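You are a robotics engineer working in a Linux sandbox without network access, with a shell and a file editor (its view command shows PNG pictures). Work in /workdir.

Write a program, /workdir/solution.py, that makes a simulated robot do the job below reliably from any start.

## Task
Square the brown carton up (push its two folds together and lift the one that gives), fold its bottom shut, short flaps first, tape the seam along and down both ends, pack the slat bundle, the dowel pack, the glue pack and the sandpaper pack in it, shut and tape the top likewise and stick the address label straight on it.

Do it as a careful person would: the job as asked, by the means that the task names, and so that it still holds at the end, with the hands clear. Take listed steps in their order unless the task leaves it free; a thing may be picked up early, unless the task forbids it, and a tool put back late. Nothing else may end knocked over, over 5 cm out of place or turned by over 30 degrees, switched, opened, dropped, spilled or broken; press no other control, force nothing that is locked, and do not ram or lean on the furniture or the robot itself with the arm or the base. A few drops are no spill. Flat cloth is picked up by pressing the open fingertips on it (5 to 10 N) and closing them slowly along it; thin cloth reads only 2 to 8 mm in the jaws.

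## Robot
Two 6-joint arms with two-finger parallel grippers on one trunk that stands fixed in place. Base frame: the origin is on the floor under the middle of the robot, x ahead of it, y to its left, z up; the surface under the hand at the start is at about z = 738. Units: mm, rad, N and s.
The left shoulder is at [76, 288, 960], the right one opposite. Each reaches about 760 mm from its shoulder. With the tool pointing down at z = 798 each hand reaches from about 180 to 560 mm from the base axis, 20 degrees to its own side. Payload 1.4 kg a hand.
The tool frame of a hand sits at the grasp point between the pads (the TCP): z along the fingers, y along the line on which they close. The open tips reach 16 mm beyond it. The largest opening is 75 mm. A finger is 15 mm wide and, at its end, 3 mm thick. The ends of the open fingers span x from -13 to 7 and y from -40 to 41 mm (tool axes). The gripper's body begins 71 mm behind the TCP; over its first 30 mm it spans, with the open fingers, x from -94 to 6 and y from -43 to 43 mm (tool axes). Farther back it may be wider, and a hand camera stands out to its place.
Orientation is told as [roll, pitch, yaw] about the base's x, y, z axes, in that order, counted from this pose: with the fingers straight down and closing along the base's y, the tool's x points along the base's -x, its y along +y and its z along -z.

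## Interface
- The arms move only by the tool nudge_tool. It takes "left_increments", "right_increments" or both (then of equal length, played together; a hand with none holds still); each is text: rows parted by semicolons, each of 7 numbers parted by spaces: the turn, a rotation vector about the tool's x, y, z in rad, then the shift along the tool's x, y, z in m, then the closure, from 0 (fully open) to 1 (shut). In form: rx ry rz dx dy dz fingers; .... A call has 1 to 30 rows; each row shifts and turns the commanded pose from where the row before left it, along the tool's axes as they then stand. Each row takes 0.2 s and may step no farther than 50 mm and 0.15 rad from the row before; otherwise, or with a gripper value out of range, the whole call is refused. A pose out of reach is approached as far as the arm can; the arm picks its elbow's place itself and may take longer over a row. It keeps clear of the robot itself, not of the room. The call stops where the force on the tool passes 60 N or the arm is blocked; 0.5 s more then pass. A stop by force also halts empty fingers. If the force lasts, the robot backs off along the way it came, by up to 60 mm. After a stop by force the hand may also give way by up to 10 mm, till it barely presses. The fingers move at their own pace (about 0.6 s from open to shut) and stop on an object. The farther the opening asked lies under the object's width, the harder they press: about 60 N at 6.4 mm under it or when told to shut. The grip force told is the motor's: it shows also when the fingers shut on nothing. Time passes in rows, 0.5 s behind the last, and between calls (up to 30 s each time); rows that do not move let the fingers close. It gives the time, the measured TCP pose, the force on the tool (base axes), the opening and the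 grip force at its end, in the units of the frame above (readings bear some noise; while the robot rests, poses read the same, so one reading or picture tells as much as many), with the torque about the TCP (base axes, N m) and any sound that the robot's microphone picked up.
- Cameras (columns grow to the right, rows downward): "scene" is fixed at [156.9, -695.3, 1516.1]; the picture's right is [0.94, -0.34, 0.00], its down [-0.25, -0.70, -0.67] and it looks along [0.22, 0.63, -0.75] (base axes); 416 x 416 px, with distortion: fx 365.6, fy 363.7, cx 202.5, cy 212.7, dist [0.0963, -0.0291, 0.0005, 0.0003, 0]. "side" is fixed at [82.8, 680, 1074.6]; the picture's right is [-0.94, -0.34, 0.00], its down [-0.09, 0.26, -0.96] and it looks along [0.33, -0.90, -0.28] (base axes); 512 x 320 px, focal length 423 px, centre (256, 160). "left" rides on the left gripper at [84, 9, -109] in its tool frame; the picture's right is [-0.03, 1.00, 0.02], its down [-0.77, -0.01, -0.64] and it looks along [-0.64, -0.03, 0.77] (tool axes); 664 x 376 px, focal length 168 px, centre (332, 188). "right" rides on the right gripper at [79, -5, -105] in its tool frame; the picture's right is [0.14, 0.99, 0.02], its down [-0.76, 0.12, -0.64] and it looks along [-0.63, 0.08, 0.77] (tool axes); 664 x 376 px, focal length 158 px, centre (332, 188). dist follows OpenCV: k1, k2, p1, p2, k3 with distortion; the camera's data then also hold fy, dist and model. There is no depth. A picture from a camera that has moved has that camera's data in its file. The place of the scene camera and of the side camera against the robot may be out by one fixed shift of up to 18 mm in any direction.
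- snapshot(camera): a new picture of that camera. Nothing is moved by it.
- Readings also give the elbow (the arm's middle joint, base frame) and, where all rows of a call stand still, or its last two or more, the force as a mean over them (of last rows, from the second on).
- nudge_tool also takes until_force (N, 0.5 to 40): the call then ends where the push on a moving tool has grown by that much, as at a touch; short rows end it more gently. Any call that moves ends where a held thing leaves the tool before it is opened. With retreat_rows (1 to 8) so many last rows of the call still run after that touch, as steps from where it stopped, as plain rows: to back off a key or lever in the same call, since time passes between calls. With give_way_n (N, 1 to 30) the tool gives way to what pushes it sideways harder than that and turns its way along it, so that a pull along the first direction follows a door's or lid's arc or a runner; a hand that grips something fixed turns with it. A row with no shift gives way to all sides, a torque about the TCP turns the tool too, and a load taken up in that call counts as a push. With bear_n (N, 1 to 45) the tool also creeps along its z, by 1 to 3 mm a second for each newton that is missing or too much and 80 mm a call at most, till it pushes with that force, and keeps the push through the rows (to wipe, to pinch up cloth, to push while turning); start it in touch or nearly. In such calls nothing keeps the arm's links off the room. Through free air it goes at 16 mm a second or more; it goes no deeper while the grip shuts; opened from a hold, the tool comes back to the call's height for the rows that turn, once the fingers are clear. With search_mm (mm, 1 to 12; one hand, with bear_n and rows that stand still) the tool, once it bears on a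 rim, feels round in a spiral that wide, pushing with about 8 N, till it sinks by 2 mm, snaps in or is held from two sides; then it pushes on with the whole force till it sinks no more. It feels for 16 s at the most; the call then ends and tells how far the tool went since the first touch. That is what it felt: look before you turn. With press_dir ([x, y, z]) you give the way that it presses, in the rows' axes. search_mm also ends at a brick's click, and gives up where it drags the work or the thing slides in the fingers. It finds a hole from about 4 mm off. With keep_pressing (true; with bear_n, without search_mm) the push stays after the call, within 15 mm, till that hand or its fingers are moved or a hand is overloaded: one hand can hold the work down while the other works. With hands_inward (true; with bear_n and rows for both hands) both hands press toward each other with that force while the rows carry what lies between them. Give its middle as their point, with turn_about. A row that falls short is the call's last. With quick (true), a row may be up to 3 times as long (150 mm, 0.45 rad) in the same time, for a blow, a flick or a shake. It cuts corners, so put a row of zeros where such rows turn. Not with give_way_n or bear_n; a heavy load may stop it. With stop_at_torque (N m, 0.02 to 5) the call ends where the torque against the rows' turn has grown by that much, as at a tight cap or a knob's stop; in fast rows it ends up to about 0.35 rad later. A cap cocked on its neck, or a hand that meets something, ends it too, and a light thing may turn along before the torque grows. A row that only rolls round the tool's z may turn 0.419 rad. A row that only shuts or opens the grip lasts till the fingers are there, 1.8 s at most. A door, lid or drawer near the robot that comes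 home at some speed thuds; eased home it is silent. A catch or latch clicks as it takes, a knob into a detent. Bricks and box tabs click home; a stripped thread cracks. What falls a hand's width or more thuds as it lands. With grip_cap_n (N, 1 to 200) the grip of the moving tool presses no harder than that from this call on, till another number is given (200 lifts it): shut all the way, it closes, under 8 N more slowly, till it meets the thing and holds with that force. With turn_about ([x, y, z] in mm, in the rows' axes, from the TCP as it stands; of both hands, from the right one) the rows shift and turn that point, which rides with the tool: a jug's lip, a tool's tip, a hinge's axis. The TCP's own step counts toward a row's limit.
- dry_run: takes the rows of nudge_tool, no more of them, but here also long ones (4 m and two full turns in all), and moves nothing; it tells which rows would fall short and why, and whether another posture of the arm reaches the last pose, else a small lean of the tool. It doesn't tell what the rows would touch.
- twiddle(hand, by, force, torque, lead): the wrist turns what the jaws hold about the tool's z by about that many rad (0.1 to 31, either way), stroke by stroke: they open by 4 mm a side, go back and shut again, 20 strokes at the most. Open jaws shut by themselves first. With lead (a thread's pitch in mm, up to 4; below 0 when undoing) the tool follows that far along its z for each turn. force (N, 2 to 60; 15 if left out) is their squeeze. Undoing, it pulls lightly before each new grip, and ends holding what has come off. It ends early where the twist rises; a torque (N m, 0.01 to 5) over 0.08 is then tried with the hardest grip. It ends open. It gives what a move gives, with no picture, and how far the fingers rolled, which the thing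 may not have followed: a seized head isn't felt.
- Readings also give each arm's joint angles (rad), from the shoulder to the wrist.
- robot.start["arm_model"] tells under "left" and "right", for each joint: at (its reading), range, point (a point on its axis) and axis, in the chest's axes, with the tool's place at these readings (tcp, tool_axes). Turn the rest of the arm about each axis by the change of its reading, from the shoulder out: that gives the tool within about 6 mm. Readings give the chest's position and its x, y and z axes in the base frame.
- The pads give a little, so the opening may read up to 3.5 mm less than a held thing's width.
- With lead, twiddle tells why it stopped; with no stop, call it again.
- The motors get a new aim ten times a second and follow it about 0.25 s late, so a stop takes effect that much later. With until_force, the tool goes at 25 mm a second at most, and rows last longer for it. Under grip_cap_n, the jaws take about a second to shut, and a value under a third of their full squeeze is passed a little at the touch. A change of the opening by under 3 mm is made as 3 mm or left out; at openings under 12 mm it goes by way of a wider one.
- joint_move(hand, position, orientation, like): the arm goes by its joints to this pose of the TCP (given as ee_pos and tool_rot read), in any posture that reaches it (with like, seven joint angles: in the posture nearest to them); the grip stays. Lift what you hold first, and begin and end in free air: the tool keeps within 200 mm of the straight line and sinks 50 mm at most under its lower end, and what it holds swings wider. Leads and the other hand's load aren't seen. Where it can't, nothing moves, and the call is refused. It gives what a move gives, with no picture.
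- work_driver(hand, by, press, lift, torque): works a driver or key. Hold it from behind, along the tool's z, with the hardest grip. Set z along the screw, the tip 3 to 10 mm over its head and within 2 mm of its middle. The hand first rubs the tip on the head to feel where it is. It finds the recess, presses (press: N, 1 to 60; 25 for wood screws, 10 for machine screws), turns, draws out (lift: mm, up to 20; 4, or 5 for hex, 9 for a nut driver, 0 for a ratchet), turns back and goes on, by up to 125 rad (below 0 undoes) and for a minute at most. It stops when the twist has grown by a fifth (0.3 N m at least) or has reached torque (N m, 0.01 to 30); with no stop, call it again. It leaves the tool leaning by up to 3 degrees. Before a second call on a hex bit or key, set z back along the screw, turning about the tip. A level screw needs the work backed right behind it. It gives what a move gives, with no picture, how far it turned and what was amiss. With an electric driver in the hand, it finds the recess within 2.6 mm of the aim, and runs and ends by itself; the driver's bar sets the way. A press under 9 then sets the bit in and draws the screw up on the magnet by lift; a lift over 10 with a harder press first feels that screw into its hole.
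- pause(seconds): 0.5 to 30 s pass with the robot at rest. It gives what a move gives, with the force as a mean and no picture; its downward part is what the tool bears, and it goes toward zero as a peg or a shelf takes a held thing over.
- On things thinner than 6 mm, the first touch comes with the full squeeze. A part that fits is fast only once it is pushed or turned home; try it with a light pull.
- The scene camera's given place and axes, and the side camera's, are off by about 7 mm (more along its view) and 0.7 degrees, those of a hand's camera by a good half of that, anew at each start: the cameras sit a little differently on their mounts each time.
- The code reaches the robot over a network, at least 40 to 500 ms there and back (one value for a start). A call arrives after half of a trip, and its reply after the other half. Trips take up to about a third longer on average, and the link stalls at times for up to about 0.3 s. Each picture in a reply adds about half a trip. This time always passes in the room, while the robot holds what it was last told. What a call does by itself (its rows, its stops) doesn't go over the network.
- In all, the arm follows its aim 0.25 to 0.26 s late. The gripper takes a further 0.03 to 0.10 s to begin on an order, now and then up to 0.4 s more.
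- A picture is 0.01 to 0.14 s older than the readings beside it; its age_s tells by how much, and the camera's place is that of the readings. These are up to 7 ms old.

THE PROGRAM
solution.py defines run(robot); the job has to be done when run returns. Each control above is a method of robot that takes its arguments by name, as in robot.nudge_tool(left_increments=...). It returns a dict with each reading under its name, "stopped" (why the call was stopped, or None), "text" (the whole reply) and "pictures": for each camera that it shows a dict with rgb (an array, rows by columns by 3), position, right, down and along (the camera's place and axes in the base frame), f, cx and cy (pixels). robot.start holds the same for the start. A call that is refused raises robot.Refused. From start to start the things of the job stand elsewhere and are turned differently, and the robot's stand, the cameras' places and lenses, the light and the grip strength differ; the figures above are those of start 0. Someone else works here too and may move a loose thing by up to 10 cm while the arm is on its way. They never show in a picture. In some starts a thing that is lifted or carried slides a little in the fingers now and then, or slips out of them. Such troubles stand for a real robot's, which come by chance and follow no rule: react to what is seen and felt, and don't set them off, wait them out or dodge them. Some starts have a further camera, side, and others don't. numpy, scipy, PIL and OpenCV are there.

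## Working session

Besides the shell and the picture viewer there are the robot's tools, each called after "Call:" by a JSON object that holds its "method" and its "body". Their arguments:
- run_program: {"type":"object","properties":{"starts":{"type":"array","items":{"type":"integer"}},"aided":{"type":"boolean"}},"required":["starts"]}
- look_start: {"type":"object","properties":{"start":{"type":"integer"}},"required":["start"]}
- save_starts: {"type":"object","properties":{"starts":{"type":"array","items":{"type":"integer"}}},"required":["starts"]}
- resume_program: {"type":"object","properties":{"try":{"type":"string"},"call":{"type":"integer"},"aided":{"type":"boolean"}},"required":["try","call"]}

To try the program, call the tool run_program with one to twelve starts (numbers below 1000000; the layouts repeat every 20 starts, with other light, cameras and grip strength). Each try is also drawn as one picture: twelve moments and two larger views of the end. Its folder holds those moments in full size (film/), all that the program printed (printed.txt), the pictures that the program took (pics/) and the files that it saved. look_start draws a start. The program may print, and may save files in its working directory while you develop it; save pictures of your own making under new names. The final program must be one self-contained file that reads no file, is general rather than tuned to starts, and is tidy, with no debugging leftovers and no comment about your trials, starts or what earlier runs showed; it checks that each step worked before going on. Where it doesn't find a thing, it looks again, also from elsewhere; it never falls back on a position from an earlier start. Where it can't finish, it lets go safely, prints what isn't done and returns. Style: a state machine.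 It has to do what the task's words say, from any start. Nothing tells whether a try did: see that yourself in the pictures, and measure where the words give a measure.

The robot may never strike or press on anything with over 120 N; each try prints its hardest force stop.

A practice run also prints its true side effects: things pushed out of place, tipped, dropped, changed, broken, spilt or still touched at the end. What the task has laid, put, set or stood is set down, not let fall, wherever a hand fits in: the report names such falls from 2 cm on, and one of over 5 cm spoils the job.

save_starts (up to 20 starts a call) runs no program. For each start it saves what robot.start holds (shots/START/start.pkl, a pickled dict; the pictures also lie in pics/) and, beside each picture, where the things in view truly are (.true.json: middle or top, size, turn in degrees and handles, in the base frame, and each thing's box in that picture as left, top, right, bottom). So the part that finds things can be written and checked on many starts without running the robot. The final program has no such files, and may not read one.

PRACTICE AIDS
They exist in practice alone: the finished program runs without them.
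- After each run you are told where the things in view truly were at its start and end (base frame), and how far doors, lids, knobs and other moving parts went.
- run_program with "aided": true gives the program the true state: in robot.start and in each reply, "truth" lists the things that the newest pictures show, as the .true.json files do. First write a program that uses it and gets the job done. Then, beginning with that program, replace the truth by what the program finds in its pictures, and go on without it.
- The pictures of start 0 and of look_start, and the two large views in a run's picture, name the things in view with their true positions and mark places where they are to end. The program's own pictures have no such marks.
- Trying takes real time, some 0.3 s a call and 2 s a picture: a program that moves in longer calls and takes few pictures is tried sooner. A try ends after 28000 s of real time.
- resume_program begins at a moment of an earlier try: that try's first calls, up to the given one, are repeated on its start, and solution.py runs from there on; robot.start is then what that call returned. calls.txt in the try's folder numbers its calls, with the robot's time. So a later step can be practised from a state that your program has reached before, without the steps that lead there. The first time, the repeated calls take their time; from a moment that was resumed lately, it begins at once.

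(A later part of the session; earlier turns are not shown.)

```bash
cd /workdir/dev && sed -n 248,272p job.py; echo ......; sed -n 521,907p job.py
```

```text
            arms.grip(hand, 0)
        self.go({h: poses[h][0] for h in HANDS})
        self.glance()
        place = self.carton.place()
        turns = {h: T[0, :3, :3] for h, T in squaring_poses(place).items()}
        beside = lambda h, out, up: self.touching(h, turns[h], apply(place, (-SIDE[h] * out, 0, up)))
        table = self.feel_table(lambda h, up: beside(h, 226, up))
        wanted = np.clip(table["right"], -2, 3) + (6, 8, 4.5)[int(self.setbacks["square"]) % 3]
        height = wanted + 2
        for _ in range(3):
            arms.move({"left": [beside("left", out, table["left"] - 2) for out in (220, 214, 197)],
                       "right": [beside("right", out, height + up) for out, up in ((224, 14), (214, 0), (197, 0))]}, step=5)
            too_high = arms.tip("right")[2] - self.floor - wanted
            if -1.8 < too_high < 2.5:
                break
            height -= too_high
        left, right = (arms.tip(h) for h in HANDS)
        span = lambda: np.linalg.norm(arms.tip("right") - arms.tip("left"))
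        flat_span, pivot = span(), right - 172 * place[:3, 0] - left

        def let_down(why):
            arms.move({"right": [beside("right", 205, 20), beside("right", 245, 10)]}, step=10)
            raise Trouble(why)

        def raise_to(angle, force):
......
    # ------------------------------------------------------------ taping
    def ready_gun(self):
        """Turns the gun on the table till the hand can take it the way round that taping needs."""
        if apart(self.carton.place(), self.places["work"]) >= 45:
            return self.stand_up
        gun = self.things["tape gun"]
        self.examine(gun)
        scene = self.scene(gun)
        ready = lambda poses: rate("right", Options(shifted(poses[:, None] @ TAPING_GRIP, vec(0, 110)[:, None] * EZ), 40), [scene] * 2)
        if side_of(gun.pose):
            self.right_gun()
        elif ready(gun.pose[None])[0] < 12:
            spots = self.gun_spots(10)
            self.shift_gun(spots[ready(spots) >= 24])
        else:
            return self.tape
        return self.ready_gun

    def gun_spots(self, degrees):
        """Free places for the gun, on the side that it rests on, turned in steps of so many degrees."""
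        gun = self.things["tape gun"]
        x, y, yaw = np.transpose(list(itertools.product(range(-160, 161, 40), range(-160, 161, 40), np.radians(range(-180, 180, degrees)))))
        spots = placed(*gun.pose[:2, 3], 0) @ placed(x, y, 0, yaw) @ placed(*-gun.pose[:2, 3], 0) @ gun.pose
        return spots[self.is_free(gun, spots, self.work_zones(), 25)]

    def shift_gun(self, goals):
        """Moves the gun close over the table to the nearest of these goals that it can get to, or else toward them."""
        gun = self.things["tape gun"]
        if not len(goals):
            raise Trouble("there is no room to turn the tape gun")
        grips = round_the_handle(side_of(gun.pose)) @ GUN_GRIPS
        liking = GUN_GRIPS[:, 0, 3] / 6 - 40 * np.abs(GUN_GRIPS[:, 1, 2])
        scenes = [self.scene(gun) + gun.boxes()[1:1 + side_of(gun.pose) % 2]] * 2 + [self.scene(gun)] * 2
        nearest = min(goals, key=lambda goal: apart(gun.pose, goal))
        for goals, wanted in ((goals, gun.pose), (self.gun_spots(20), nearest)):
            ways = np.array([[blend(gun.pose, goal, s) for s in np.linspace(0, 1, 9)] for goal in goals])
            clear = self.is_free(gun, ways[:, 1:-1], margin=8).all(1)
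            cost = np.array([apart(wanted, goal) / 25 for goal in goals]) * (1 if wanted is gun.pose else 8) + 15 * ~clear
            options = self.carry_options(gun, grips, liking - cost[:, None], goals, 55)["right"]
            if rate("right", options, scenes).max() >= ENOUGH:
                break
        goal, grip = divmod(self.plan({"right": options}, scenes, "move the tape gun")["right"], len(grips))
        rise = 15 if clear[goal] else 100
        self.pick(gun, "right", grips[grip], rise)
        self.arms.move({"right": shifted(ways[goal] @ self.held["right"][1], rise * EZ)}, step=15)
        self.put_down("right", goals[goal], rise)

    def right_gun(self):
        """Lays the fallen gun on its plate again, or takes it to where there is room for that."""
        gun = self.things["tape gun"]
        (paths, ends), scenes = righting_ways(side_of(gun.pose)), [self.scene(gun)] * 5

        def options(poses):
            at, way = np.nonzero(self.is_free(gun, poses[:, None] @ ends, margin=15))
            return at, way, Options(poses[at, None] @ paths[way, ::3], [48, 24, 24, 24, 48])

        _, ways, here = options(gun.pose[None])
        if rate("right", here, scenes).max(initial=0) < 14:
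            spots = self.gun_spots(30)
            at, _, elsewhere = options(spots)
            self.shift_gun(spots[np.unique(at[rate("right", elsewhere, scenes) >= 24])])
            return
        way = ways[self.plan({"right": here}, scenes, "turn the tape gun over")["right"]]
        self.pick(gun, "right", paths[way, 0], 0, loosely=True)
        self.arms.weight["right"] = GUN_WEIGHT / 2, TIP
        self.arms.move({"right": gun.pose @ paths[way]}, step=12)
        PEEK(self, "scene", "right")
        self.held["right"] = gun, inverse(ends[way]) @ paths[way, -1]
        self.put_down("right", gun.pose @ ends[way], 10)

    def tape(self):
        """Runs a strip up the right end and along the seam to past its middle, while the left hand holds the flaps down."""
        arms, gun = self.arms, self.things["tape gun"]
        shut = lambda: self.carton.folded(range(4), SQUARE)
        way = self.plan(taping_options(self.carton), [self.around(gun) + shut().boxes()] * 5, "tape the seam")["left"]
        holding = lambda: taping_options(self.carton)["left"].poses[way, 0]
        self.pick(gun, "right", TAPING_GRIP, 110)
        grip = self.held["right"][1]
        arms.grip("left", WIDEST)
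        self.go({"right": gun_poses(self.carton, [(180, -20, 45)], grip)[0], "left": shifted(holding(), 80 * EZ)})
        self.glance()
        hold, spring = holding(), 0 if self.carton.is_shut() else 6
        arms.move({"left": [shifted(hold, 65 * EZ)] + [leaning("left", hold, -force * EZ, TIP) for force in (spring, 14)]}, step=12)
        if abs(arms.tip("left")[2] - top_of(self.carton)[2, 3]) > 20:
            raise Trouble("the fingers don't hold the flaps down")
        self.carton = shut()
        self.glance()
        top, roller, trim = top_of(self.carton), (inverse(grip) @ ROLLER)[:3, 3], np.zeros(3)
        for row in UP_THE_WALL + ALONG_THE_TOP:
            pose, push = shifted(gun_poses(self.carton, [row], grip)[0], top[:3, :3] @ trim), top[:3, :3] @ (row[3], 0, row[4])
            arms.move({"right": leaning("right", pose, push, roller), "left": leaning("left", hold, push * (-0.8, -0.8, 0) - 14 * EZ, TIP)}, step=10)
            miss = apply(inverse(top) @ arms.pose("right"), roller) - (row[0], 0, row[1])
            trim = np.clip((miss[0] if row[3] and row[1] < -20 else trim[0], trim[1] - 0.6 * miss[1], miss[2] if row[4] else trim[2]),
                           (-9, -20, -9), (6, 20, 6))
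            LOG("     roll", row[:2], apply(inverse(top) @ arms.pose("right"), roller), trim, apply(inverse(top), arms.tip("left")))
            if row[4] and miss[2] < -18:
                arms.move({"right": [shifted(arms.pose("right"), top[:3, :3] @ (12, 0, up)) for up in (0, 70)]}, step=10)
                break
        arms.move({"left": [hold, shifted(hold, 70 * EZ)]})
        self.go({"right": shifted(gun.pose @ grip, 110 * EZ)})
        self.put_down("right", gun.pose)
        return self.check_tape

    def check_tape(self):
        """Looks for tape from the middle of the seam to down the right end; it is redder than the card beside it."""
        self.inspect()
        if not self.carton.is_shut():
            return self.fold_long
        top, eyes = top_of(self.carton), []
        way, aside = np.meshgrid((10, 30, 50, 70, 90, 110, 138, 158), (-10, -5, 0, 5, 10, -50, -42, 42, 50))
        seen = taped = np.zeros(way.shape[1], bool)
        while len(eyes) < 3 and not taped.all():
            self.take_view("right", apply(top, (100, 0, -15)), (230, 340), unlike=eyes, facing=top[:3, 0])
            view = self.arms.look("right")
            pixels = view.project(apply(top, np.stack([np.minimum(way, 124), aside, np.minimum(124 - way, 0)], -1)))
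            redness, shown = view.colours(pixels) @ (1, 0, -1), view.shows(pixels).all(0)
            seen, taped = seen | shown, taped | shown & (np.median(redness[:5], 0) - np.median(redness[5:], 0) > 0.18)
            eyes.append(view.pose[:3, 3])
            LOG("   tape", 100 * (np.median(redness[:5], 0) - np.median(redness[5:], 0)), "unseen", (~shown).sum(), apply(inverse(top), eyes[-1]), "BARE" * int((seen & ~taped).any()))
        bare = seen & ~taped
        self.visits["strip", self.strips] += 1
        if bare.any() and self.visits["strip", self.strips] < 4:
            return self.ready_gun
        if bare.any():
            print("Not done: a strip of tape has a gap.")
        self.strips += 1
        return {2: self.tip_over, 4: self.return_gun}.get(self.strips, self.turn_round)

    def turn_round(self):
        """Turns the shut carton, stroke by stroke, till its other end is on the right."""
        goal = self.places["work"] @ about(2, math.pi)
        if apart(self.carton.place(), goal) < 35:
            self.carton = self.last_seen = self.carton.moved(self.carton.place() @ about(2, math.pi))
            return self.ready_gun
        left = wrap(yaw_of(goal) - self.carton.yaw)
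        self.slide_carton(goal @ about(2, left / math.ceil(abs(left) / rad(100) + 1e-6) - left))
        return self.turn_round

    def return_gun(self):
        gun = self.things["tape gun"]
        self.examine(gun)
        if apart(gun.pose, gun.home) < 35:
            return self.take_label
        if side_of(gun.pose):
            self.right_gun()
        else:
            self.shift_gun(shifted(gun.home @ about(2, np.radians((0, -6, 6))), vec((0, 0, 0), (-12, 0, 0))[:, None]).reshape(-1, 4, 4))
        return self.return_gun

    # ------------------------------------------------------------ turning over and packing
    def tip_over(self):
        """Lifts the carton by its ends, off its middle, between the pads of the lower fingers, so that it swings onto its side."""
        arms, place, facing = self.arms, self.carton.place(), self.places["facing"]
        if self.carton.other_flaps:
            return self.stand_up
        if apart(place, facing) > 35:
            self.slide_carton(facing)
            return self.tip_over
        point = lambda h, out, ahead, up: apply(place, (-SIDE[h] * (124 + out), ahead, up))
        lying = lambda: Carton(0, 0, self.floor, 0, SQUARE, other_flaps=SQUARE).moved(place @ placed(0, -12, 0))
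        inward, options = {h: SIDE[h] * place[:3, 0] for h in HANDS}, {}
        for h in HANDS:
            (askew, across, _), upright = (inward[h] @ TURNS).T, TURNS[:, 2, 1]
            fitting = (np.abs(askew) < 0.4) & (np.abs(upright) > 0.68) & (np.sign(upright) * across > 0.62) & (TURNS[:, 2, 2] < 0)
            turns = TURNS[fitting]
            options[h] = Options(tips_at([point(h, *step) for step in TIPPING], turns, lower_pad(turns)), WIDEST, touching=3,
                                 liking=-30 * np.abs(np.abs(askew[fitting]) - 0.12))
        scenes = [self.scene()] * 2 + [self.around()] * 3 + [self.around() + lying().boxes()] * 2
        turns = {h: options[h].poses[way, 0, :3, :3] for h, way in self.plan(options, scenes, "turn the carton over").items()}
        LOG("   pads", *[100 * inward[h] @ turns[h] for h in HANDS])
        poses = lambda steps, force=0.0: {h: [self.touching(h, turns[h], point(h, *step), force * inward[h], lower_pad(turns[h])) for step in steps]
                                          for h in HANDS}
        span = lambda: -sum(apply(arms.pose(h), lower_pad(turns[h])) @ inward[h] for h in HANDS)
        for hand in HANDS:
            arms.grip(hand, WIDEST)
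        self.go({h: path[0] for h, path in poses(TIPPING[:1]).items()})
        self.glance()
        place = self.carton.place()
        arms.move(poses(TIPPING[:2]), step=10)
        arms.move(poses(TIPPING[1:2], 7.5), step=8)
        length, self.carton = span(), lying()
        arms.move(poses(TIPPING[2:3], 7.5), step=4)
        PEEK(self, "scene"); LOG("   span", length, span())
        if span() < length - 10:
            raise Trouble("the carton has slipped out")
        arms.move(poses(TIPPING[3:6], 7.5), step=5)
        arms.move(poses(TIPPING[5:]), step=8)
        self.inspect()
        return self.tip_over

    def slot_for(self, pack):
        """Two rows of two layers, the flat packs below."""
        layer, row = divmod(PACKS.index(pack.name), 2)
        below = 2 * self.things[PACKS[row]].half[2] * layer
        return self.carton.place() @ placed(0, (-32, 31)[row], 9 + below + pack.half[2])

    def pack(self):
        waiting = [self.things[name] for name in PACKS if self.things[name] not in self.packed]
        if not waiting:
            return self.fold_short
        pack = waiting[0]
        grips, liking = pack_grips(pack)
        play = min(106 - pack.half[0], 22)
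        ends = np.array([placed(along, 0, abs(tilt) / 3) @ about(0, rad(tilt)) @ about(2, end)
                         for along in (0, -play, play) for tilt in range(-12, 13, 4) for end in (0, math.pi)])
        liking = liking - 25 * np.abs(ends[:, 1:2, 2])
        rise = 2 * TOP + FLAP + 20 + pack.half[0] / 4 + pack.half[2] - (self.slot_for(pack)[2, 3] - self.floor)
        options, scenes = self.carry_options(pack, grips, liking, self.slot_for(pack) @ ends, rise), [self.scene(pack)] * 4
        hand = self.handiest(options, scenes)
        if rate(hand, options[hand], scenes).max() < ENOUGH and self.shift_pack(pack):
            return self.pack
        end, grip = divmod(self.plan({hand: options[hand]}, scenes, f"pack the {pack.name}")[hand], len(grips))
        self.pick(pack, hand, grips[grip], 55)
        over = lambda: above(hand, self.slot_for(pack) @ ends[end] @ self.held[hand][1], rise)
        self.go({hand: over()})
        self.glance()
        self.arms.move({hand: over()})
        self.put_down(hand, self.slot_for(pack) @ ends[end], rise)
        self.packed.append(pack)
        if len(waiting) == 1:
            self.inspect()
        return self.pack

    # ------------------------------------------------------------ labelling
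    def label_options(self, carton):
        """Every way to pinch the label with every spot for it: before it, at it, beyond and over the spot, at that and drawn out."""
        first = np.tile(self.things["label"].pose @ LABEL[0] @ LABEL_GRIPS, (len(LABEL_SPOTS), 1, 1))
        over, last = ((top_of(carton) @ LABEL_SPOTS[:, None] @ step @ LABEL_GRIPS).reshape(-1, 4, 4) for step in LAYING[[0, -1]])
        back = lambda T: shifted(T, T[:, :3, 2] * (-36, -36, 0))
        return Options(np.stack([back(first), first, over, last, back(last)], 1), 14, liking=np.tile(40 * LABEL_GRIPS[:, 0, 2], len(LABEL_SPOTS)))

    def see_label(self, views, near):
        """The pose of the label where it lies on the carton, or None."""
        label, height = self.things["label"], near[2, 3] - 2 * LABEL[0][2, 3]
        guesses = [near @ placed(x, y, 0, rad(yaw)) for x in (0, -22, 22) for y in (0, -16, 16) for yaw in (0, -12, 12)]
        pose, _, fit = max((label.fit(views, height, *T[:2, 3], yaw_of(T)) for T in guesses), key=lambda found: found[2])
        LOG("   label", xyy(inverse(near) @ pose), "q%.2f" % fit, TRUE_LABEL(self, near, views))
        return pose @ LABEL[0] if fit > 0.2 else None

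    def label_scenes(self, carton):
        label = self.things["label"]
        return [self.around(label) + [Solid(label.pose @ FEEDER[0], FEEDER[1])] + carton.boxes()] * 5

    def take_label(self):
        """Turns the carton so that the label can be laid on it, and takes the label off its feeder by the free end."""
        arms, label = self.arms, self.things["label"]
        self.examine(label)
        turned = [self.carton] + [self.carton.moved(self.places["work"] @ about(2, rad(angle))) for angle in (0, -30, -55, -80)]
        scores = [rate("right", self.label_options(carton), self.label_scenes(carton)).max() - 6 * (carton is not self.carton) for carton in turned]
        LOG("   label", np.array(scores))
        if np.argmax(scores):
            self.slide_carton(turned[np.argmax(scores)].place())
            return self.take_label
        way = self.plan({"right": self.label_options(self.carton)}, self.label_scenes(self.carton), "take the label")["right"]
        poses = lambda: self.label_options(self.carton).poses[way]
        arms.grip("right", 30)
        self.go({"right": poses()[0]})
        arms.move({"right": poses()[:2]}, step=10)
        arms.grip("right", 0)
        PEEK(self, "right")
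        arms.move({"right": shifted(poses()[1], vec(10, 125)[:, None] * EZ)}, step=8)
        self.label_way = way
        arms.carried["right"] = np.c_[apply(inverse(LABEL_GRIPS[way % len(LABEL_GRIPS)]), HANGING_LABEL), np.full(len(HANGING_LABEL), 12)]
        return self.lay_label

    def label_spot(self):
        return top_of(self.carton) @ LABEL_SPOTS[self.label_way // len(LABEL_GRIPS)]

    def lay_label(self):
        """Drags the hanging label flat onto a long flap, and sets it straight while it is still in the fingers."""
        arms, grip = self.arms, LABEL_GRIPS[self.label_way % len(LABEL_GRIPS)]
        self.go({"right": self.label_spot() @ LAYING[0] @ grip})
        PEEK(self, "scene")
        self.inspect()
        spot = self.label_spot()
        arms.move({"right": spot @ LAYING @ grip}, step=6)
        arms.carried["right"] = NO_BALLS
        for _ in range(3):
            laid = self.see_label(self.views_of(spot[:3, 3], ["left"], (200, 300), [arms.look("right")]), spot)
            if laid is None:
                self.back_off("right")
                return self.take_label
            if abs(yaw_of(inverse(spot) @ laid)) < rad(1.5) and apart(laid, spot) < 9:
                break
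            arms.move({"right": [blend(laid, spot, s) @ inverse(laid) @ arms.aimed["right"] for s in (0.5, 1)]}, step=4, rows=2)
        return self.press_label

    def press_label(self):
        """The left fingertips pin the label while the right hand lets go of it, and then press it down all over."""
        arms, spot, now = self.arms, self.label_spot(), self.arms.aimed["right"]
        drawn_out = shifted(now, now[:3, 2] * (-36, -36, 0))
        pressing = tips_at(apply(spot, [(50, 0, 70), (25, 0, 0), (25, 0, 0), (-42, 22, 0), (-42, -22, 0)]), TURNS)
        options = {"right": Options(np.array([[now, now, drawn_out] + [tool_pose("right", ASIDE)] * 2]), 12),
                   "left": Options(pressing, liking=-10 * TURNS[:, 2, 2])}
        turn_left = TURNS[self.plan(options, [self.scene()] * 5, "press the label")["left"]]
        dab = lambda x, y, up, force=0: self.touching("left", turn_left, apply(spot, (x, y, up)), -force * EZ)
        arms.grip("left", 0)
        arms.travel("left", dab(50, 0, 70), self.scene())
        arms.move({"left": [dab(25, 0, 30), dab(25, 0, 0), dab(25, 0, 0, 6)]}, step=10)
        arms.grip("right", 12)
        arms.move({"right": drawn_out}, step=5)
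        PEEK(self, "right")
        dabs = [dab(x, y, up, force) for x, y in DABS for up, force in ((15, 0), (0, 0), (0, 6), (0, 6), (0, 0), (15, 0))][3:] + [dab(0, 0, 70)]
        self.take_view("right", spot[:3, 3], avoid=arm_balls("left", joints_for("left", np.array(dabs[::3]))[0], 0).reshape(1, -1, 4))
        arms.move({"left": dabs}, step=10, rows=2)
        self.label_laid = True
        return self.check_label

    def check_label(self):
        views = self.views_of(top_of(self.carton)[:3, 3], HANDS)
        self.see_carton(views, 30, 8)
        found = [T for T in (self.see_label(views, top_of(self.carton) @ spot) for spot in LABEL_SPOTS[::2]) if T is not None]
        if not any(abs(wrap(yaw_of(T) - self.carton.yaw, math.pi)) < rad(6) for T in found):
            print("Not done: the label isn't seen to lie straight on the carton.")
        return self.withdraw

    # ------------------------------------------------------------ when a step hasn't worked, and at the end
    def let_go(self):
        """Puts down what the hands hold and draws them back."""
        arms = self.arms
        for hand in HANDS:
            if hand in self.held and not self.holds(hand):
                thing, grip = self.held[hand]
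                fallen = arms.pose(hand) @ inverse(grip)
                thing.pose = placed(*fallen[:2, 3], thing.pose[2, 3], yaw_of(fallen))
                self.lost.append(thing)
                self.forget_load(hand)
            if hand not in self.held and arms.opening[hand] < 25 and arms.width(hand) > 1:
                arms.move({hand: arms.pose(hand)}, step=15)
                arms.grip(hand, min(arms.width(hand) + 25, WIDEST))
        for hand in HANDS:
            self.back_off(hand)
        for hand, (thing, grip) in list(self.held.items()):
            self.go({hand: shifted(thing.pose @ grip, 60 * EZ)})
            self.put_down(hand, thing.pose)

    def recover(self):
        """Lets go, looks how things stand now, and takes up the step that was broken off."""
        if not self.carton:
            return self.interrupted
        self.let_go()
        self.inspect()
        while self.lost:
            thing = self.lost[-1]
            if self.interrupted == self.pack and covered(thing.pose[:3, 3], [self.footprint(self.carton)]):
                self.packed.append(thing)
            else:
                self.examine(thing)
            self.lost.pop()
        return self.ready_gun if self.interrupted == self.tape else self.interrupted

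    def give_up(self):
        steps = (("squaring the carton", bool(self.carton) and abs(self.carton.shear) < rad(25)),
                 ("shutting and taping its bottom", self.strips >= 2), ("packing it", len(self.packed) == len(PACKS)),
                 ("shutting and taping its top", self.strips >= 4), ("sticking the label on", self.label_laid))
        print("Not done:", ", ".join(name for name, done in steps if not done) or "the last check")
        if self.carton:
            with contextlib.suppress(Trouble):
                self.let_go()
            with contextlib.suppress(Trouble):
                self.withdraw()

    def withdraw(self):
        self.go({hand: tool_pose(hand, HOME) for hand in HANDS})

    def advance(self, state):
        """Runs a state and gives the next one; None at the end."""
        name = state.__name__
        self.visits[name] += 1
        if self.visits[name] > MOST_VISITS.get(name, 20) or self.setbacks[name] >= MOST_SETBACKS:
            return self.give_up
        try:
            return state()
        except Trouble as trouble:
            print(f"{name.replace('_', ' ')}: {trouble}")
            TROUBLE(self, name, trouble)
            self.setbacks[name] += 0.3 if isinstance(trouble, Moved) else 1
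            if state != self.recover:
                self.interrupted = state
            return self.recover


def run(robot):
    job = Job(robot)
    state = job.survey
    while state:
        state = job.advance(state)
```

```bash
cd /workdir/dev && cat bench.py
```

```text
# ---------------------------------------------------------------- what is known of the bench, and skills for working at it
HOME = vec(-0.3, 0.0, 1.5, 1.2, 1.7, -0.2)
ASIDE = vec(-0.9, 0.0, 1.6, 1.2, 2.2, -0.2)
SURVEY = [HOME, (0.1, 0.5, 1.9, 1.3, 0.9, 1.1), (-0.5, 0.2, 2.2, 0.3, 1.1, 1.9), (0.1, 0.2, 2.3, -0.2, 1.3, 1.9),
          (0.5, 0.5, 1.4, 1.4, 2.1, 1.1), (-0.7, -0.1, 1.7, 1.3, 1.8, -0.4), (0.3, 0.6, 1.7, 1.1, 2.5, -1.6),
          (0.0, 0.2, 2.3, 1.0, 2.4, -1.8), (0.7, 0.1, 2.2, 1.4, 1.6, -1.8)]
HEADINGS = {"tape gun": range(-90, 91, 10), "flat carton": range(-132, -47, 6), "label": range(-40, 41, 10),
            "leaflet": range(-21, 22, 3)}
GUN_BALLS = vec((-140, -17, 0, 18), (-110, -17, 0, 18), (-80, -17, 0, 18), (140, -49, 14, 15), (140, -49, -14, 15),
                (128, -20, 16, 10), (128, -20, -16, 10), (100, -25, -12, 17),
                *[(35 + 30 * math.cos(a), 9 + 30 * math.sin(a), 0, 29) for a in np.radians(range(0, 360, 60))])
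GUN_WEIGHT, GUN_CENTRE = 4.5, vec(15, -5, 0)
GRAIN_DEPTH = 1.0                       # mm by which the table's grain seems to lie under its top
NEAR = 18.0                             # mm by which a thing may be off its expected place without a new plan


def balls_in_hand(thing, grip):
    """Balls that cover a held thing, in tool axes."""
    if thing.name == "tape gun":
        balls = GUN_BALLS
    else:
        (length, width), radius = thing.half[:2] - thing.half[2], thing.half[2]
        balls = vec(*[(x, y, 0, radius) for x in np.linspace(-length, length, 5) for y in (-width, width)])
    return np.column_stack([apply(inverse(grip), balls[:, :3]), balls[:, 3]])


def pack_grips(pack):
    """Tool poses in a pack's axes that take it by its width, and how much each is liked."""
    grips, liking = [], []
    alongs = (0, -20, 20, -38, 38) if pack.half[0] > 80 else (0,)
    for along, pitch, roll, flip in itertools.product(alongs, (0, -15, 15, 30, 42, -30), (0, -12, 12), (0, 1)):
        R = placed(along, 0, 0, math.pi * flip) @ about(0, rad(roll)) @ about(1, -rad(pitch)) @ frame((0, 0, 0), DOWN)
        lowest = apply(R, [(x, y, 16) for x in (-13, 7) for y in (-35, 35)])[:, 2].min()
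        grips.append(shifted(R, -2 * R[:3, 0] * EX + EZ * (max(5 - pack.half[2], pack.half[2] - 24) - lowest)))
        liking.append(-abs(pitch) / 8 - abs(roll) - abs(along) / 8)
    return np.array(grips), np.array(liking)


def pinches(half_width, depth):
    """Tool poses that pinch a sheet near its edge (x is the sheet's normal, z points over the edge)."""
    grips = []
    for slant, along, flip in itertools.product(np.radians(range(-90, 91, 15)), np.linspace(-half_width, half_width, 7), (1, -1)):
        fingers = vec(0, -math.sin(slant), -math.cos(slant))
        grip = frame((0, along, depth), aim(fingers, flip * np.cross(EX, fingers)))
        body = np.column_stack([apply(grip, HAND_BALLS[:, :3]), HAND_BALLS[:, 3]])
        if gap_to_box(body, frame((0, 0, depth - 100)), vec(0, half_width + 15, 114)).min() > 3:
            grips.append(grip)
    return np.array(grips)


def above(hand, T, rise):
    """Tool poses over these. High up, the arm gets there only with the fingers leaning outward."""
    foot = placed(*np.moveaxis(T[..., :3, 3], -1, 0), np.arctan2(T[..., 1, 3] - 300 * SIDE[hand], T[..., 0, 3] - 60))
    along_jaws = rise * EZ - min(rise, 115) * T[..., 2:3, 1] * T[..., :3, 1]
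    return shifted(foot @ about(1, -rad(max(rise - 115, 0) / 6)) @ inverse(foot) @ T, along_jaws)


def drawn_back(T, distance=55):
    return T @ placed(0, 0, -distance)


class Bench:
    def __init__(self, robot):
        self.arms = Arms(robot)
        self.table, self.floor = None, 740.0
        self.things, self.packed, self.lost = {}, [], []
        self.carton = self.last_seen = None
        self.clarity = 0.55             # how well the carton has fitted its pictures of late
        self.doubts = []                # where a thing and the hand were when a quick look missed it
        self.held = {}                  # hand: the thing and the tool's pose in its axes

    # ------------------------------------------------------------ room to move
    def around(self, *without):
        """Boxes for the table, the walls behind and beside it, and the things on it but the carton."""
        skipped = [*without, *self.packed, *(thing for thing, _ in self.held.values())]
        boxes = [(self.table, TABLE_HALF * (3, 3, 1)), (self.table @ frame(TABLE_HALF * (2, 0, 0)), TABLE_HALF * (1, 3, 20)),
                 (self.table @ frame(TABLE_HALF * (0, -2.05, 0)), TABLE_HALF * (3, 1, 20))]
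        return boxes + [box for thing in self.things.values() if thing not in skipped for box in thing.boxes()]

    def scene(self, *without):
        return self.around(*without) + self.carton.boxes()

    def on_table(self, points, margin=0.0):
        return covered(points, [(self.table, TABLE_HALF)], -margin)

    def plan(self, options, scenes, purpose):
        """The way for each hand that works. A hand that doesn't is taken out of the other's way."""
        score, ways = choose(options, scenes)
        if score < ENOUGH:
            raise Trouble(f"there is no room to {purpose}")
        for hand, way in ways.items():
            if OTHER[hand] not in ways:
                q = np.vstack([self.arms.joints(hand), joints_for(hand, options[hand].poses[way])[0]])
                self.make_way(OTHER[hand], arm_balls(hand, np.linspace(q[:-1], q[1:], 3).reshape(-1, 6), 40).reshape(1, -1, 4),
                              scenes[len(scenes) // 2] + scenes[-1])
        return ways

    def handiest(self, options, scenes):
        return max(options, key=lambda h: rate(h, options[h], scenes).max())

    def make_way(self, hand, balls, boxes):
        own = self.arms.balls(hand)
        if (gap_between(own, balls)[0] < 70 or gap_to_boxes(own, boxes)[0] < 30) and not len(self.arms.carried[hand]):
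            self.take_view(hand, self.carton.pose()[:3, 3], avoid=balls, boxes=boxes)

    def go(self, goals):
        """Takes the hands to free poses, one after the other."""
        arms = self.arms
        room = {h: arm_balls(h, joints_for(h, T)[0], arms.width(h), arms.carried[h]) for h, T in goals.items()}
        gap = lambda h: gap_between(room[h], arms.balls(OTHER[h]))[0]
        order = sorted(goals, key=gap, reverse=True)
        if gap(order[0]) < 15 or not arms.route(order[0], goals[order[0]], self.scene()):
            arms.travel(OTHER[order[0]], tool_pose(OTHER[order[0]], ASIDE), self.scene())
        for hand in order:
            arms.travel(hand, goals[hand], self.scene())

    def back_off(self, hand):
        """Draws a hand away from whatever it is close to."""
        T = self.arms.pose(hand)
        ways = np.array([unit(d) for d in itertools.product((-1, 0, 1), (-1, 0, 1), (0, 1, 3)) if any(d)] + [-T[:3, 2]])
        poses = shifted(T, ways[:, None] * vec(20, 40, 60)[:, None])
        q, margin = joints_for(hand, poses)
        balls = arm_balls(hand, q.reshape(-1, 6), self.arms.width(hand), self.arms.carried[hand])
        gaps = np.min([gap_to_self(hand, balls), gap_between(balls, self.arms.balls(OTHER[hand])),
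                       gap_to_boxes(balls, self.scene())], 0).reshape(-1, 3)
        merit = np.minimum(gaps, 30).sum(1) - 15 * ways @ T[:3, 2] + 2000 * np.minimum(margin.min(1) - 0.04, 0)
        self.arms.move({hand: [T, poses[merit.argmax(), -1]]}, step=15)

    # ------------------------------------------------------------ looking
    def take_stock(self, views):
        """Learns the arms' errors, the table and where everything lies from views of the whole table."""
        errors, height, _ = calibrate(views, self.arms.errors, self.floor, [match_marks], (20, 20, 8, 8, 3, 3, 1.5, 1.5, 1, 1))
        errors, height, _ = calibrate(views, errors, height, [match_grain], (6, 3, 2, 1, 1, 1))
        flat = self.find_all(views, find_table(views, height), ["tape gun", "flat carton"])["flat carton"]
        for tolerances in ((4, 2, 1, 1), (1, 0.5, 0.5, 0.5)):
            errors, height, share = calibrate(views, errors, height, [match_marks, match_grain], tolerances, flat.boxes())
        if share < 0.4:
            raise Trouble("the views of the table don't agree")
        height += GRAIN_DEPTH
        self.table, self.floor = find_table(views, height), height
        self.things = self.find_all(views, self.table, KINDS)
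        self.arms.errors = errors
        self.arms.aimed = {h: self.arms.pose(h) for h in HANDS}
        self.carton = self.last_seen = Carton(0, 0, height, 0, SQUARE, rad(88)).moved(self.things.pop("flat carton").pose)

    @staticmethod
    def find_all(views, table, names):
        """Finds the things one by one; of the packs, which are much alike, always the clearest first."""
        found, (ahead, aside, _) = {}, apply(inverse(table), MAP).transpose(2, 0, 1)
        while len(found) < len(names):
            waiting = [Thing(name) for name in names if name not in found]
            sightings = [(thing, thing.search(views, table, [box for other in found.values() for box in other.boxes()],
                                              {"leaflet": ahead > 0, "label": aside < 150}.get(thing.name, True),
                                              yaw_of(table) + np.radians(HEADINGS.get(thing.name, range(0, 180, 12)))))
                         for thing in (waiting if waiting[0].name in PACKS else waiting[:1])]
            thing, sighting = max(sightings, key=lambda s: s[1][2])
            thing.pose, thing.half, thing.clarity = sighting
            if thing.clarity < 0.1:
                raise Trouble(f"the {thing.name} isn't found")
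            found[thing.name] = thing
        return found

    def take_view(self, hand, target, distances=(290, 400), avoid=None, boxes=(), unlike=(), facing=EZ):
        """Takes a hand to where its camera sees the target's face, from another side than the cameras at unlike."""
        poses = viewpoints(target, distances)
        scores, q = rate(hand, Options(poses[:, None], self.arms.width(hand), touching=0), [self.around()]), joints_for(hand, poses)[0]
        poses, q = poses[scores >= 20], q[scores >= 20]
        if not len(q):
            raise Trouble(f"the {hand} camera can't get a view")
        balls, sights = arm_balls(hand, q, self.arms.width(hand)), (poses @ CAMERA)[:, :3, 3] - target
        others = [self.arms.balls(OTHER[hand])] + ([] if avoid is None else [avoid])
        gap = np.min([gap_between(balls, b) - 35 for b in others] + [gap_to_boxes(balls, [*self.scene(), *boxes])], 0)
        merit = np.minimum(gap, 40) - 2 * np.abs(q - self.arms.joints(hand)).max(1) + np.minimum(SIDE[hand] * poses[:, 1, 3] - 100, 0) / 12
        sights /= np.linalg.norm(sights, axis=1, keepdims=True)
        merit += 80 * np.minimum(sights @ facing, 0.5)
        for eye in unlike:
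            merit -= 20 * np.maximum(sights @ unit(eye - target), 0.3)
        self.arms.travel(hand, poses[merit.argmax()] if gap[merit.argmax()] > 5 else tool_pose(hand, ASIDE), self.scene())

    def views_of(self, target, hands, distances=(290, 400), views=()):
        """These views and one more from each of the hands, each from another side."""
        views = list(views)
        for hand in hands:
            if not len(self.arms.carried[hand]):
                self.take_view(hand, target, distances, unlike=[view.pose[:3, 3] for view in views])
                views.append(self.arms.look(hand))
        return views

    def see_carton(self, views, reach=10, tries=0, least=0.45):
        guesses = [self.carton]
        if reach > 100:
            guesses += [self.carton._replace(pitch=pitch, yaw=self.carton.yaw + rad(turned), shear=0.0)
                        for pitch, turned in ((0.0, 0), (0.0, 90), (SQUARE, 0), (SQUARE, 180))]
        fits = [guess.fit(views, reach, tries) for guess in guesses]
        if tries and apart(self.last_seen.pose(), self.carton.pose()) > NEAR:
            fits.append(self.last_seen.fit(views, reach, tries // 2))
        carton, fit = max(fits, key=lambda found: found[1] + 0.04 * (found is fits[0]))
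        NOTE.append("q%.2f" % fit)
        if fit < least * self.clarity:
            return False
        self.carton = self.last_seen = carton
        self.clarity = np.clip(0.7 * self.clarity + 0.3 * fit, 0.4, 0.7)
        return True

    def inspect(self):
        """Looks the carton over from two sides, and from more, and farther afield, if that leaves doubt."""
        views = []
        for distances, *search in (((290, 400), 30, 8, 0.65), ((330, 460), 80, 30, 0.6), ((380, 520), 130, 25, 0.5)):
            views = self.views_of(self.carton.pose()[:3, 3], HANDS, distances, views)
            if self.see_carton(views, *search):
                return
        raise Trouble("the carton isn't found")

    def is_new_doubt(self, pose):
        """Notes that a quick look has missed a thing at this pose. If it did so before and the thing was there, the view is to blame."""
        case = np.r_[pose[:3, 3], min((self.arms.tip(h) for h in HANDS), key=lambda tip: np.linalg.norm(tip - pose[:3, 3]))]
        self.doubts.append(case)
        return all(np.abs(case - other).max() > 10 for other in self.doubts[:-1])

    def glance(self):
        """Looks at the carton from where the hands are, just before they touch it."""
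        before = self.carton
        if not self.see_carton([self.arms.look(h) for h in HANDS]) or apart(before.pose(), self.carton.pose()) > NEAR:
            if self.is_new_doubt(before.pose()):
                raise Moved("the carton has moved")
            self.carton = before

    def see_thing(self, thing, views, reach):
        others = [box for other in self.things.values() if other is not thing for box in other.boxes()] + [self.footprint(self.carton)]
        yaws = yaw_of(thing.pose) + np.radians({"tape gun": range(-180, 180, 10), "label": range(-50, 51, 10)}.get(thing.name, range(-84, 85, 12)))
        pose, half, fit = thing.fit(views, self.floor, *thing.pose[:2, 3], yaw_of(thing.pose), side_of(thing.pose))
        if fit < 0.7 * thing.clarity:
            pose, half, fit = thing.search(views, self.table, others, np.linalg.norm(MAP[..., :2] - thing.pose[:2, 3], axis=-1) < reach, yaws)
        NOTE.append("fit %.2f/%.2f" % (fit, thing.clarity))
        if fit > 0.55 * thing.clarity:
            thing.pose, thing.half = pose, half
        return fit > 0.55 * thing.clarity

    def examine(self, thing):
        """Finds a thing again from close by, or else from farther off."""
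        hand, views = "left" if thing.pose[1, 3] > 0 else "right", []
        for distances, reach in (((200, 330), 130), ((300, 450), 250), ((350, 520), 700)):
            views = self.views_of(thing.pose[:3, 3], [hand] * 2, distances, views)
            if self.see_thing(thing, views, reach):
                return
        raise Trouble(f"the {thing.name} isn't found")

    def check_on(self, thing, hand):
        """Looks at a thing from over it, just before the hand touches it."""
        before = thing.pose
        if not self.see_thing(thing, [self.arms.look(hand)], 130) or apart(before, thing.pose) > NEAR:
            thing.pose = before
            if self.is_new_doubt(before):
                self.examine(thing)
                raise Moved(f"the {thing.name} has moved")

    @staticmethod
    def footprint(carton, margin=0.0):
        lying = carton.pitch > 1
        return carton.place(), vec(124 + 87 * abs(math.sin(carton.shear)), 136 if lying else 89, 0) + margin

    # ------------------------------------------------------------ pushing with the fingertips
    def plan_touch(self, points, scenes, purpose, turns=None):
        """How to turn the shut hands so that their fingertips can go through these points."""
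        turns = turns or {h: TURNS for h in points}
        ways = self.plan({h: Options(tips_at(points[h], turns[h])) for h in points}, scenes, purpose)
        for hand in points:
            self.arms.grip(hand, 0)
        return {h: turns[h][way] for h, way in ways.items()}

    @staticmethod
    def touching(hand, R, point, force=(0, 0, 0), tip=TIP):
        return leaning(hand, frame(point - R @ tip, R), force, tip)

    @staticmethod
    def shove_options(start, goal, contacts, steepness):
        """For fingertips that push a thing along; a contact is a point of its side and the way out from there."""
        stages = [(start, 22, 50), (start, 18, 0), (blend(start, goal, 0.5), 8, 0), (goal, 8, 0), (goal, 22, 50)]
        options = {}
        for h, (point, out) in contacts.items():
            turns = TURNS[(TURNS[:, 2, 2] < -steepness) & ((TURNS[:, :, 2] @ stages[2][0][:3, :3] @ out < 0.45) | (len(contacts) == 1))]
            options[h] = Options(tips_at([apply(T, point + gap * out + up * EZ) for T, gap, up in stages], turns), liking=-10 * turns[:, 2, 2])
        return options, [stage[0] for stage in stages]

    def feel_table(self, poses):
        """Lowers the fingertips to the table; poses gives each hand's pose at a height. Tells the heights at which they touch."""
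        heights = {h: -9.0 for h in HANDS}
        for _ in range(2):
            self.arms.move({h: poses(h, heights[h] - 2) for h in HANDS}, step=10, rows=2)
            heights = {h: self.arms.tip(h)[2] - self.floor for h in HANDS}
        if max(heights.values()) > 12:
            raise Trouble("the fingers have come down on something")
        return heights

    def shove(self, start, goal, contacts, steepness, clamp, scene_at, check):
        """Pushes a thing along with fingertips. With a clamping force they go right down to the table."""
        options, stages = self.shove_options(start, goal, contacts, steepness)
        ways = self.plan(options, [scene_at(T) for T in stages], "push it along")

        def pose(hand, T, gap, up=0.0, force=0.0):
            point, out = contacts[hand]
            tip = apply(T, point + gap * out + (up + table[hand]) * EZ)
            return self.touching(hand, options[hand].poses[ways[hand], 0, :3, :3], tip, -force * T[:3, :3] @ out)

        table = {h: 0.0 for h in HANDS}
        for hand in contacts:
            self.arms.grip(hand, 0)
        self.go({h: pose(h, start, 22, 50) for h in contacts})
        start = check()
        self.arms.move({h: pose(h, start, 18, 25) for h in contacts}, step=10)
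        if clamp:
            table = self.feel_table(lambda h, up: pose(h, start, 18, up))
        way = [blend(start, goal, s) for s in np.linspace(0, 1 + 8 / apart(start, goal), 12)]
        for steps in ([(start, 18), (start, 3), *[(T, 3, 0, clamp) for T in way]], [(goal, 3), (goal, 18), (goal, 22, 50)]):
            self.arms.move({h: [pose(h, *step) for step in steps] for h in contacts}, step=10)

    def slide_carton(self, goal):
        """Slides the lying carton between two fingertips at its folds, or turns the shut one by its walls."""
        carton, start = self.carton, self.carton.place()
        if carton.pitch:
            fold = 204 if carton.shear > 1 else 124
            choices = [{h: (vec(-SIDE[h] * fold, ahead, 0.5), -SIDE[h] * EX) for h in HANDS} for ahead in (0, 35, -35, 70, -70, 100, 115)]
        else:
            way, height = np.sign(wrap(yaw_of(goal) - carton.yaw)), top_of(carton)[2, 3] - self.floor - 25
            choices = [{h: (s * SIDE[h] * point + height * EZ, s * SIDE[h] * out) for h in HANDS} for s in (1, -1)
                       for point, out in ((vec(-80 * way, 89, 0), EY), (vec(124, 55 * way, 0), EX))]
        scene_at = lambda T: self.around() + carton.moved(T).boxes()

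        def rating(place, contacts):
            options, stages = self.shove_options(start, place, contacts, 0.7)
            return min(choose(options, [scene_at(T) for T in stages])[0], 20)

        def check():
            self.glance()
            return self.carton.place()

        tries = []
        for place in (goal, blend(start, goal, 0.6), shifted(start, (goal - start)[:3, 3] * 0.4), blend(start, goal, 0.3)):
            tries += [(rating(place, contacts), place, contacts) for contacts in choices]
            score, place, contacts = max(tries, key=lambda t: t[0])
            if score >= 12:
                break
        self.shove(start, place, contacts, 0.7, 4.0 if carton.pitch else 0.0, scene_at, check)
        self.carton = self.carton.moved(place)
        self.inspect()

    # ------------------------------------------------------------ picking up and putting down
    def carry_options(self, thing, grips, liking, goals, rise):
        """For each hand, every grip with every goal: over the thing, at it, over the goal and at that."""
        last = (goals[:, None] @ grips).reshape(-1, 4, 4)
        first, liking = np.tile(thing.pose @ grips, (len(goals), 1, 1)), np.broadcast_to(liking, (len(goals), len(grips))).ravel()
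        return {h: Options(np.stack([above(h, first, 55), first, above(h, last, rise), last], 1), self.jaws_for(thing) - 8, liking=liking)
                for h in HANDS}

    @staticmethod
    def width_of(thing):
        return 2 * (GUN_HANDLE[1] if thing.name == "tape gun" else thing.half)[1]

    def jaws_for(self, thing):
        return min(self.width_of(thing) + 26, WIDEST)

    def holds(self, hand):
        return hand in self.held and abs(self.arms.width(hand) - self.width_of(self.held[hand][0])) < 10

    def pick(self, thing, hand, grip, rise, loosely=False):
        arms, firmly = self.arms, thing.name == "tape gun" and not loosely
        arms.grip(hand, self.jaws_for(thing))
        self.go({hand: above(hand, thing.pose @ grip, 55)})
        self.check_on(thing, hand)
        thing.home = thing.pose if thing.home is None else thing.home
        arms.move({hand: [above(hand, thing.pose @ grip, up) for up in (45, 0)]}, step=12)
        arms.grip(hand, 0, 200 if firmly else 14 if loosely else 22)
        grip = inverse(thing.pose) @ blend(thing.pose @ grip, arms.pose(hand), 0.5)
        self.held[hand], arms.carried[hand] = (thing, grip), balls_in_hand(thing, grip)
        if firmly:
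            arms.weight[hand] = GUN_WEIGHT, apply(inverse(grip), GUN_CENTRE)
        if self.holds(hand):
            arms.move({hand: above(hand, thing.pose @ grip, rise)}, step=12)
        if not self.holds(hand):
            raise Trouble(f"the {thing.name} isn't in the hand")

    def put_down(self, hand, goal, rise=55):
        """Lowers the held thing, which hangs over its goal, and lets go of it."""
        arms, (thing, grip) = self.arms, self.held[hand]
        if self.holds(hand):
            arms.move({hand: [above(hand, goal @ grip, up) for up in (min(rise, 115), 10, -3)]}, step=15, rows=3)
        if not self.holds(hand):
            raise Trouble(f"the {thing.name} has slipped out")
        arms.weight[hand] = 0.0, TIP
        arms.move({hand: shifted(goal @ grip, -3 * EZ)}, rows=3)
        arms.grip(hand, min(arms.width(hand) + (14 if thing.name in PACKS else 30), WIDEST))
        self.forget_load(hand)
        thing.pose = goal
        arms.move({hand: [above(hand, goal @ grip, up) for up in (np.clip(rise, 55, 115), max(rise, 55))]}, step=20)

    def forget_load(self, hand):
        del self.held[hand]
        self.arms.carried[hand], self.arms.weight[hand] = NO_BALLS, (0.0, TIP)

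    def is_free(self, thing, poses, zones=(), margin=22.0):
        """Whether the thing would lie on the table at these poses, off all other things and out of the zones."""
        boxes = thing.boxes(np.eye(4))
        spread = np.stack(np.meshgrid(np.linspace(-1, 1, 5), (-1, 1), 0), -1).reshape(-1, 3)
        rim = np.vstack([apply(part, spread * half) for part, half in boxes])
        points = rim @ poses[..., :3, :3].swapaxes(-1, -2) + poses[..., None, :3, 3]
        others = [box for other in self.things.values() if other is not thing for box in other.boxes()] + [self.footprint(self.carton)]
        borne = self.on_table(points[..., len(spread) * (len(boxes) > 1):, :], margin)
        return borne.all(-1) & ~(covered(points, others, margin) | covered(points, zones)).any(-1)
```

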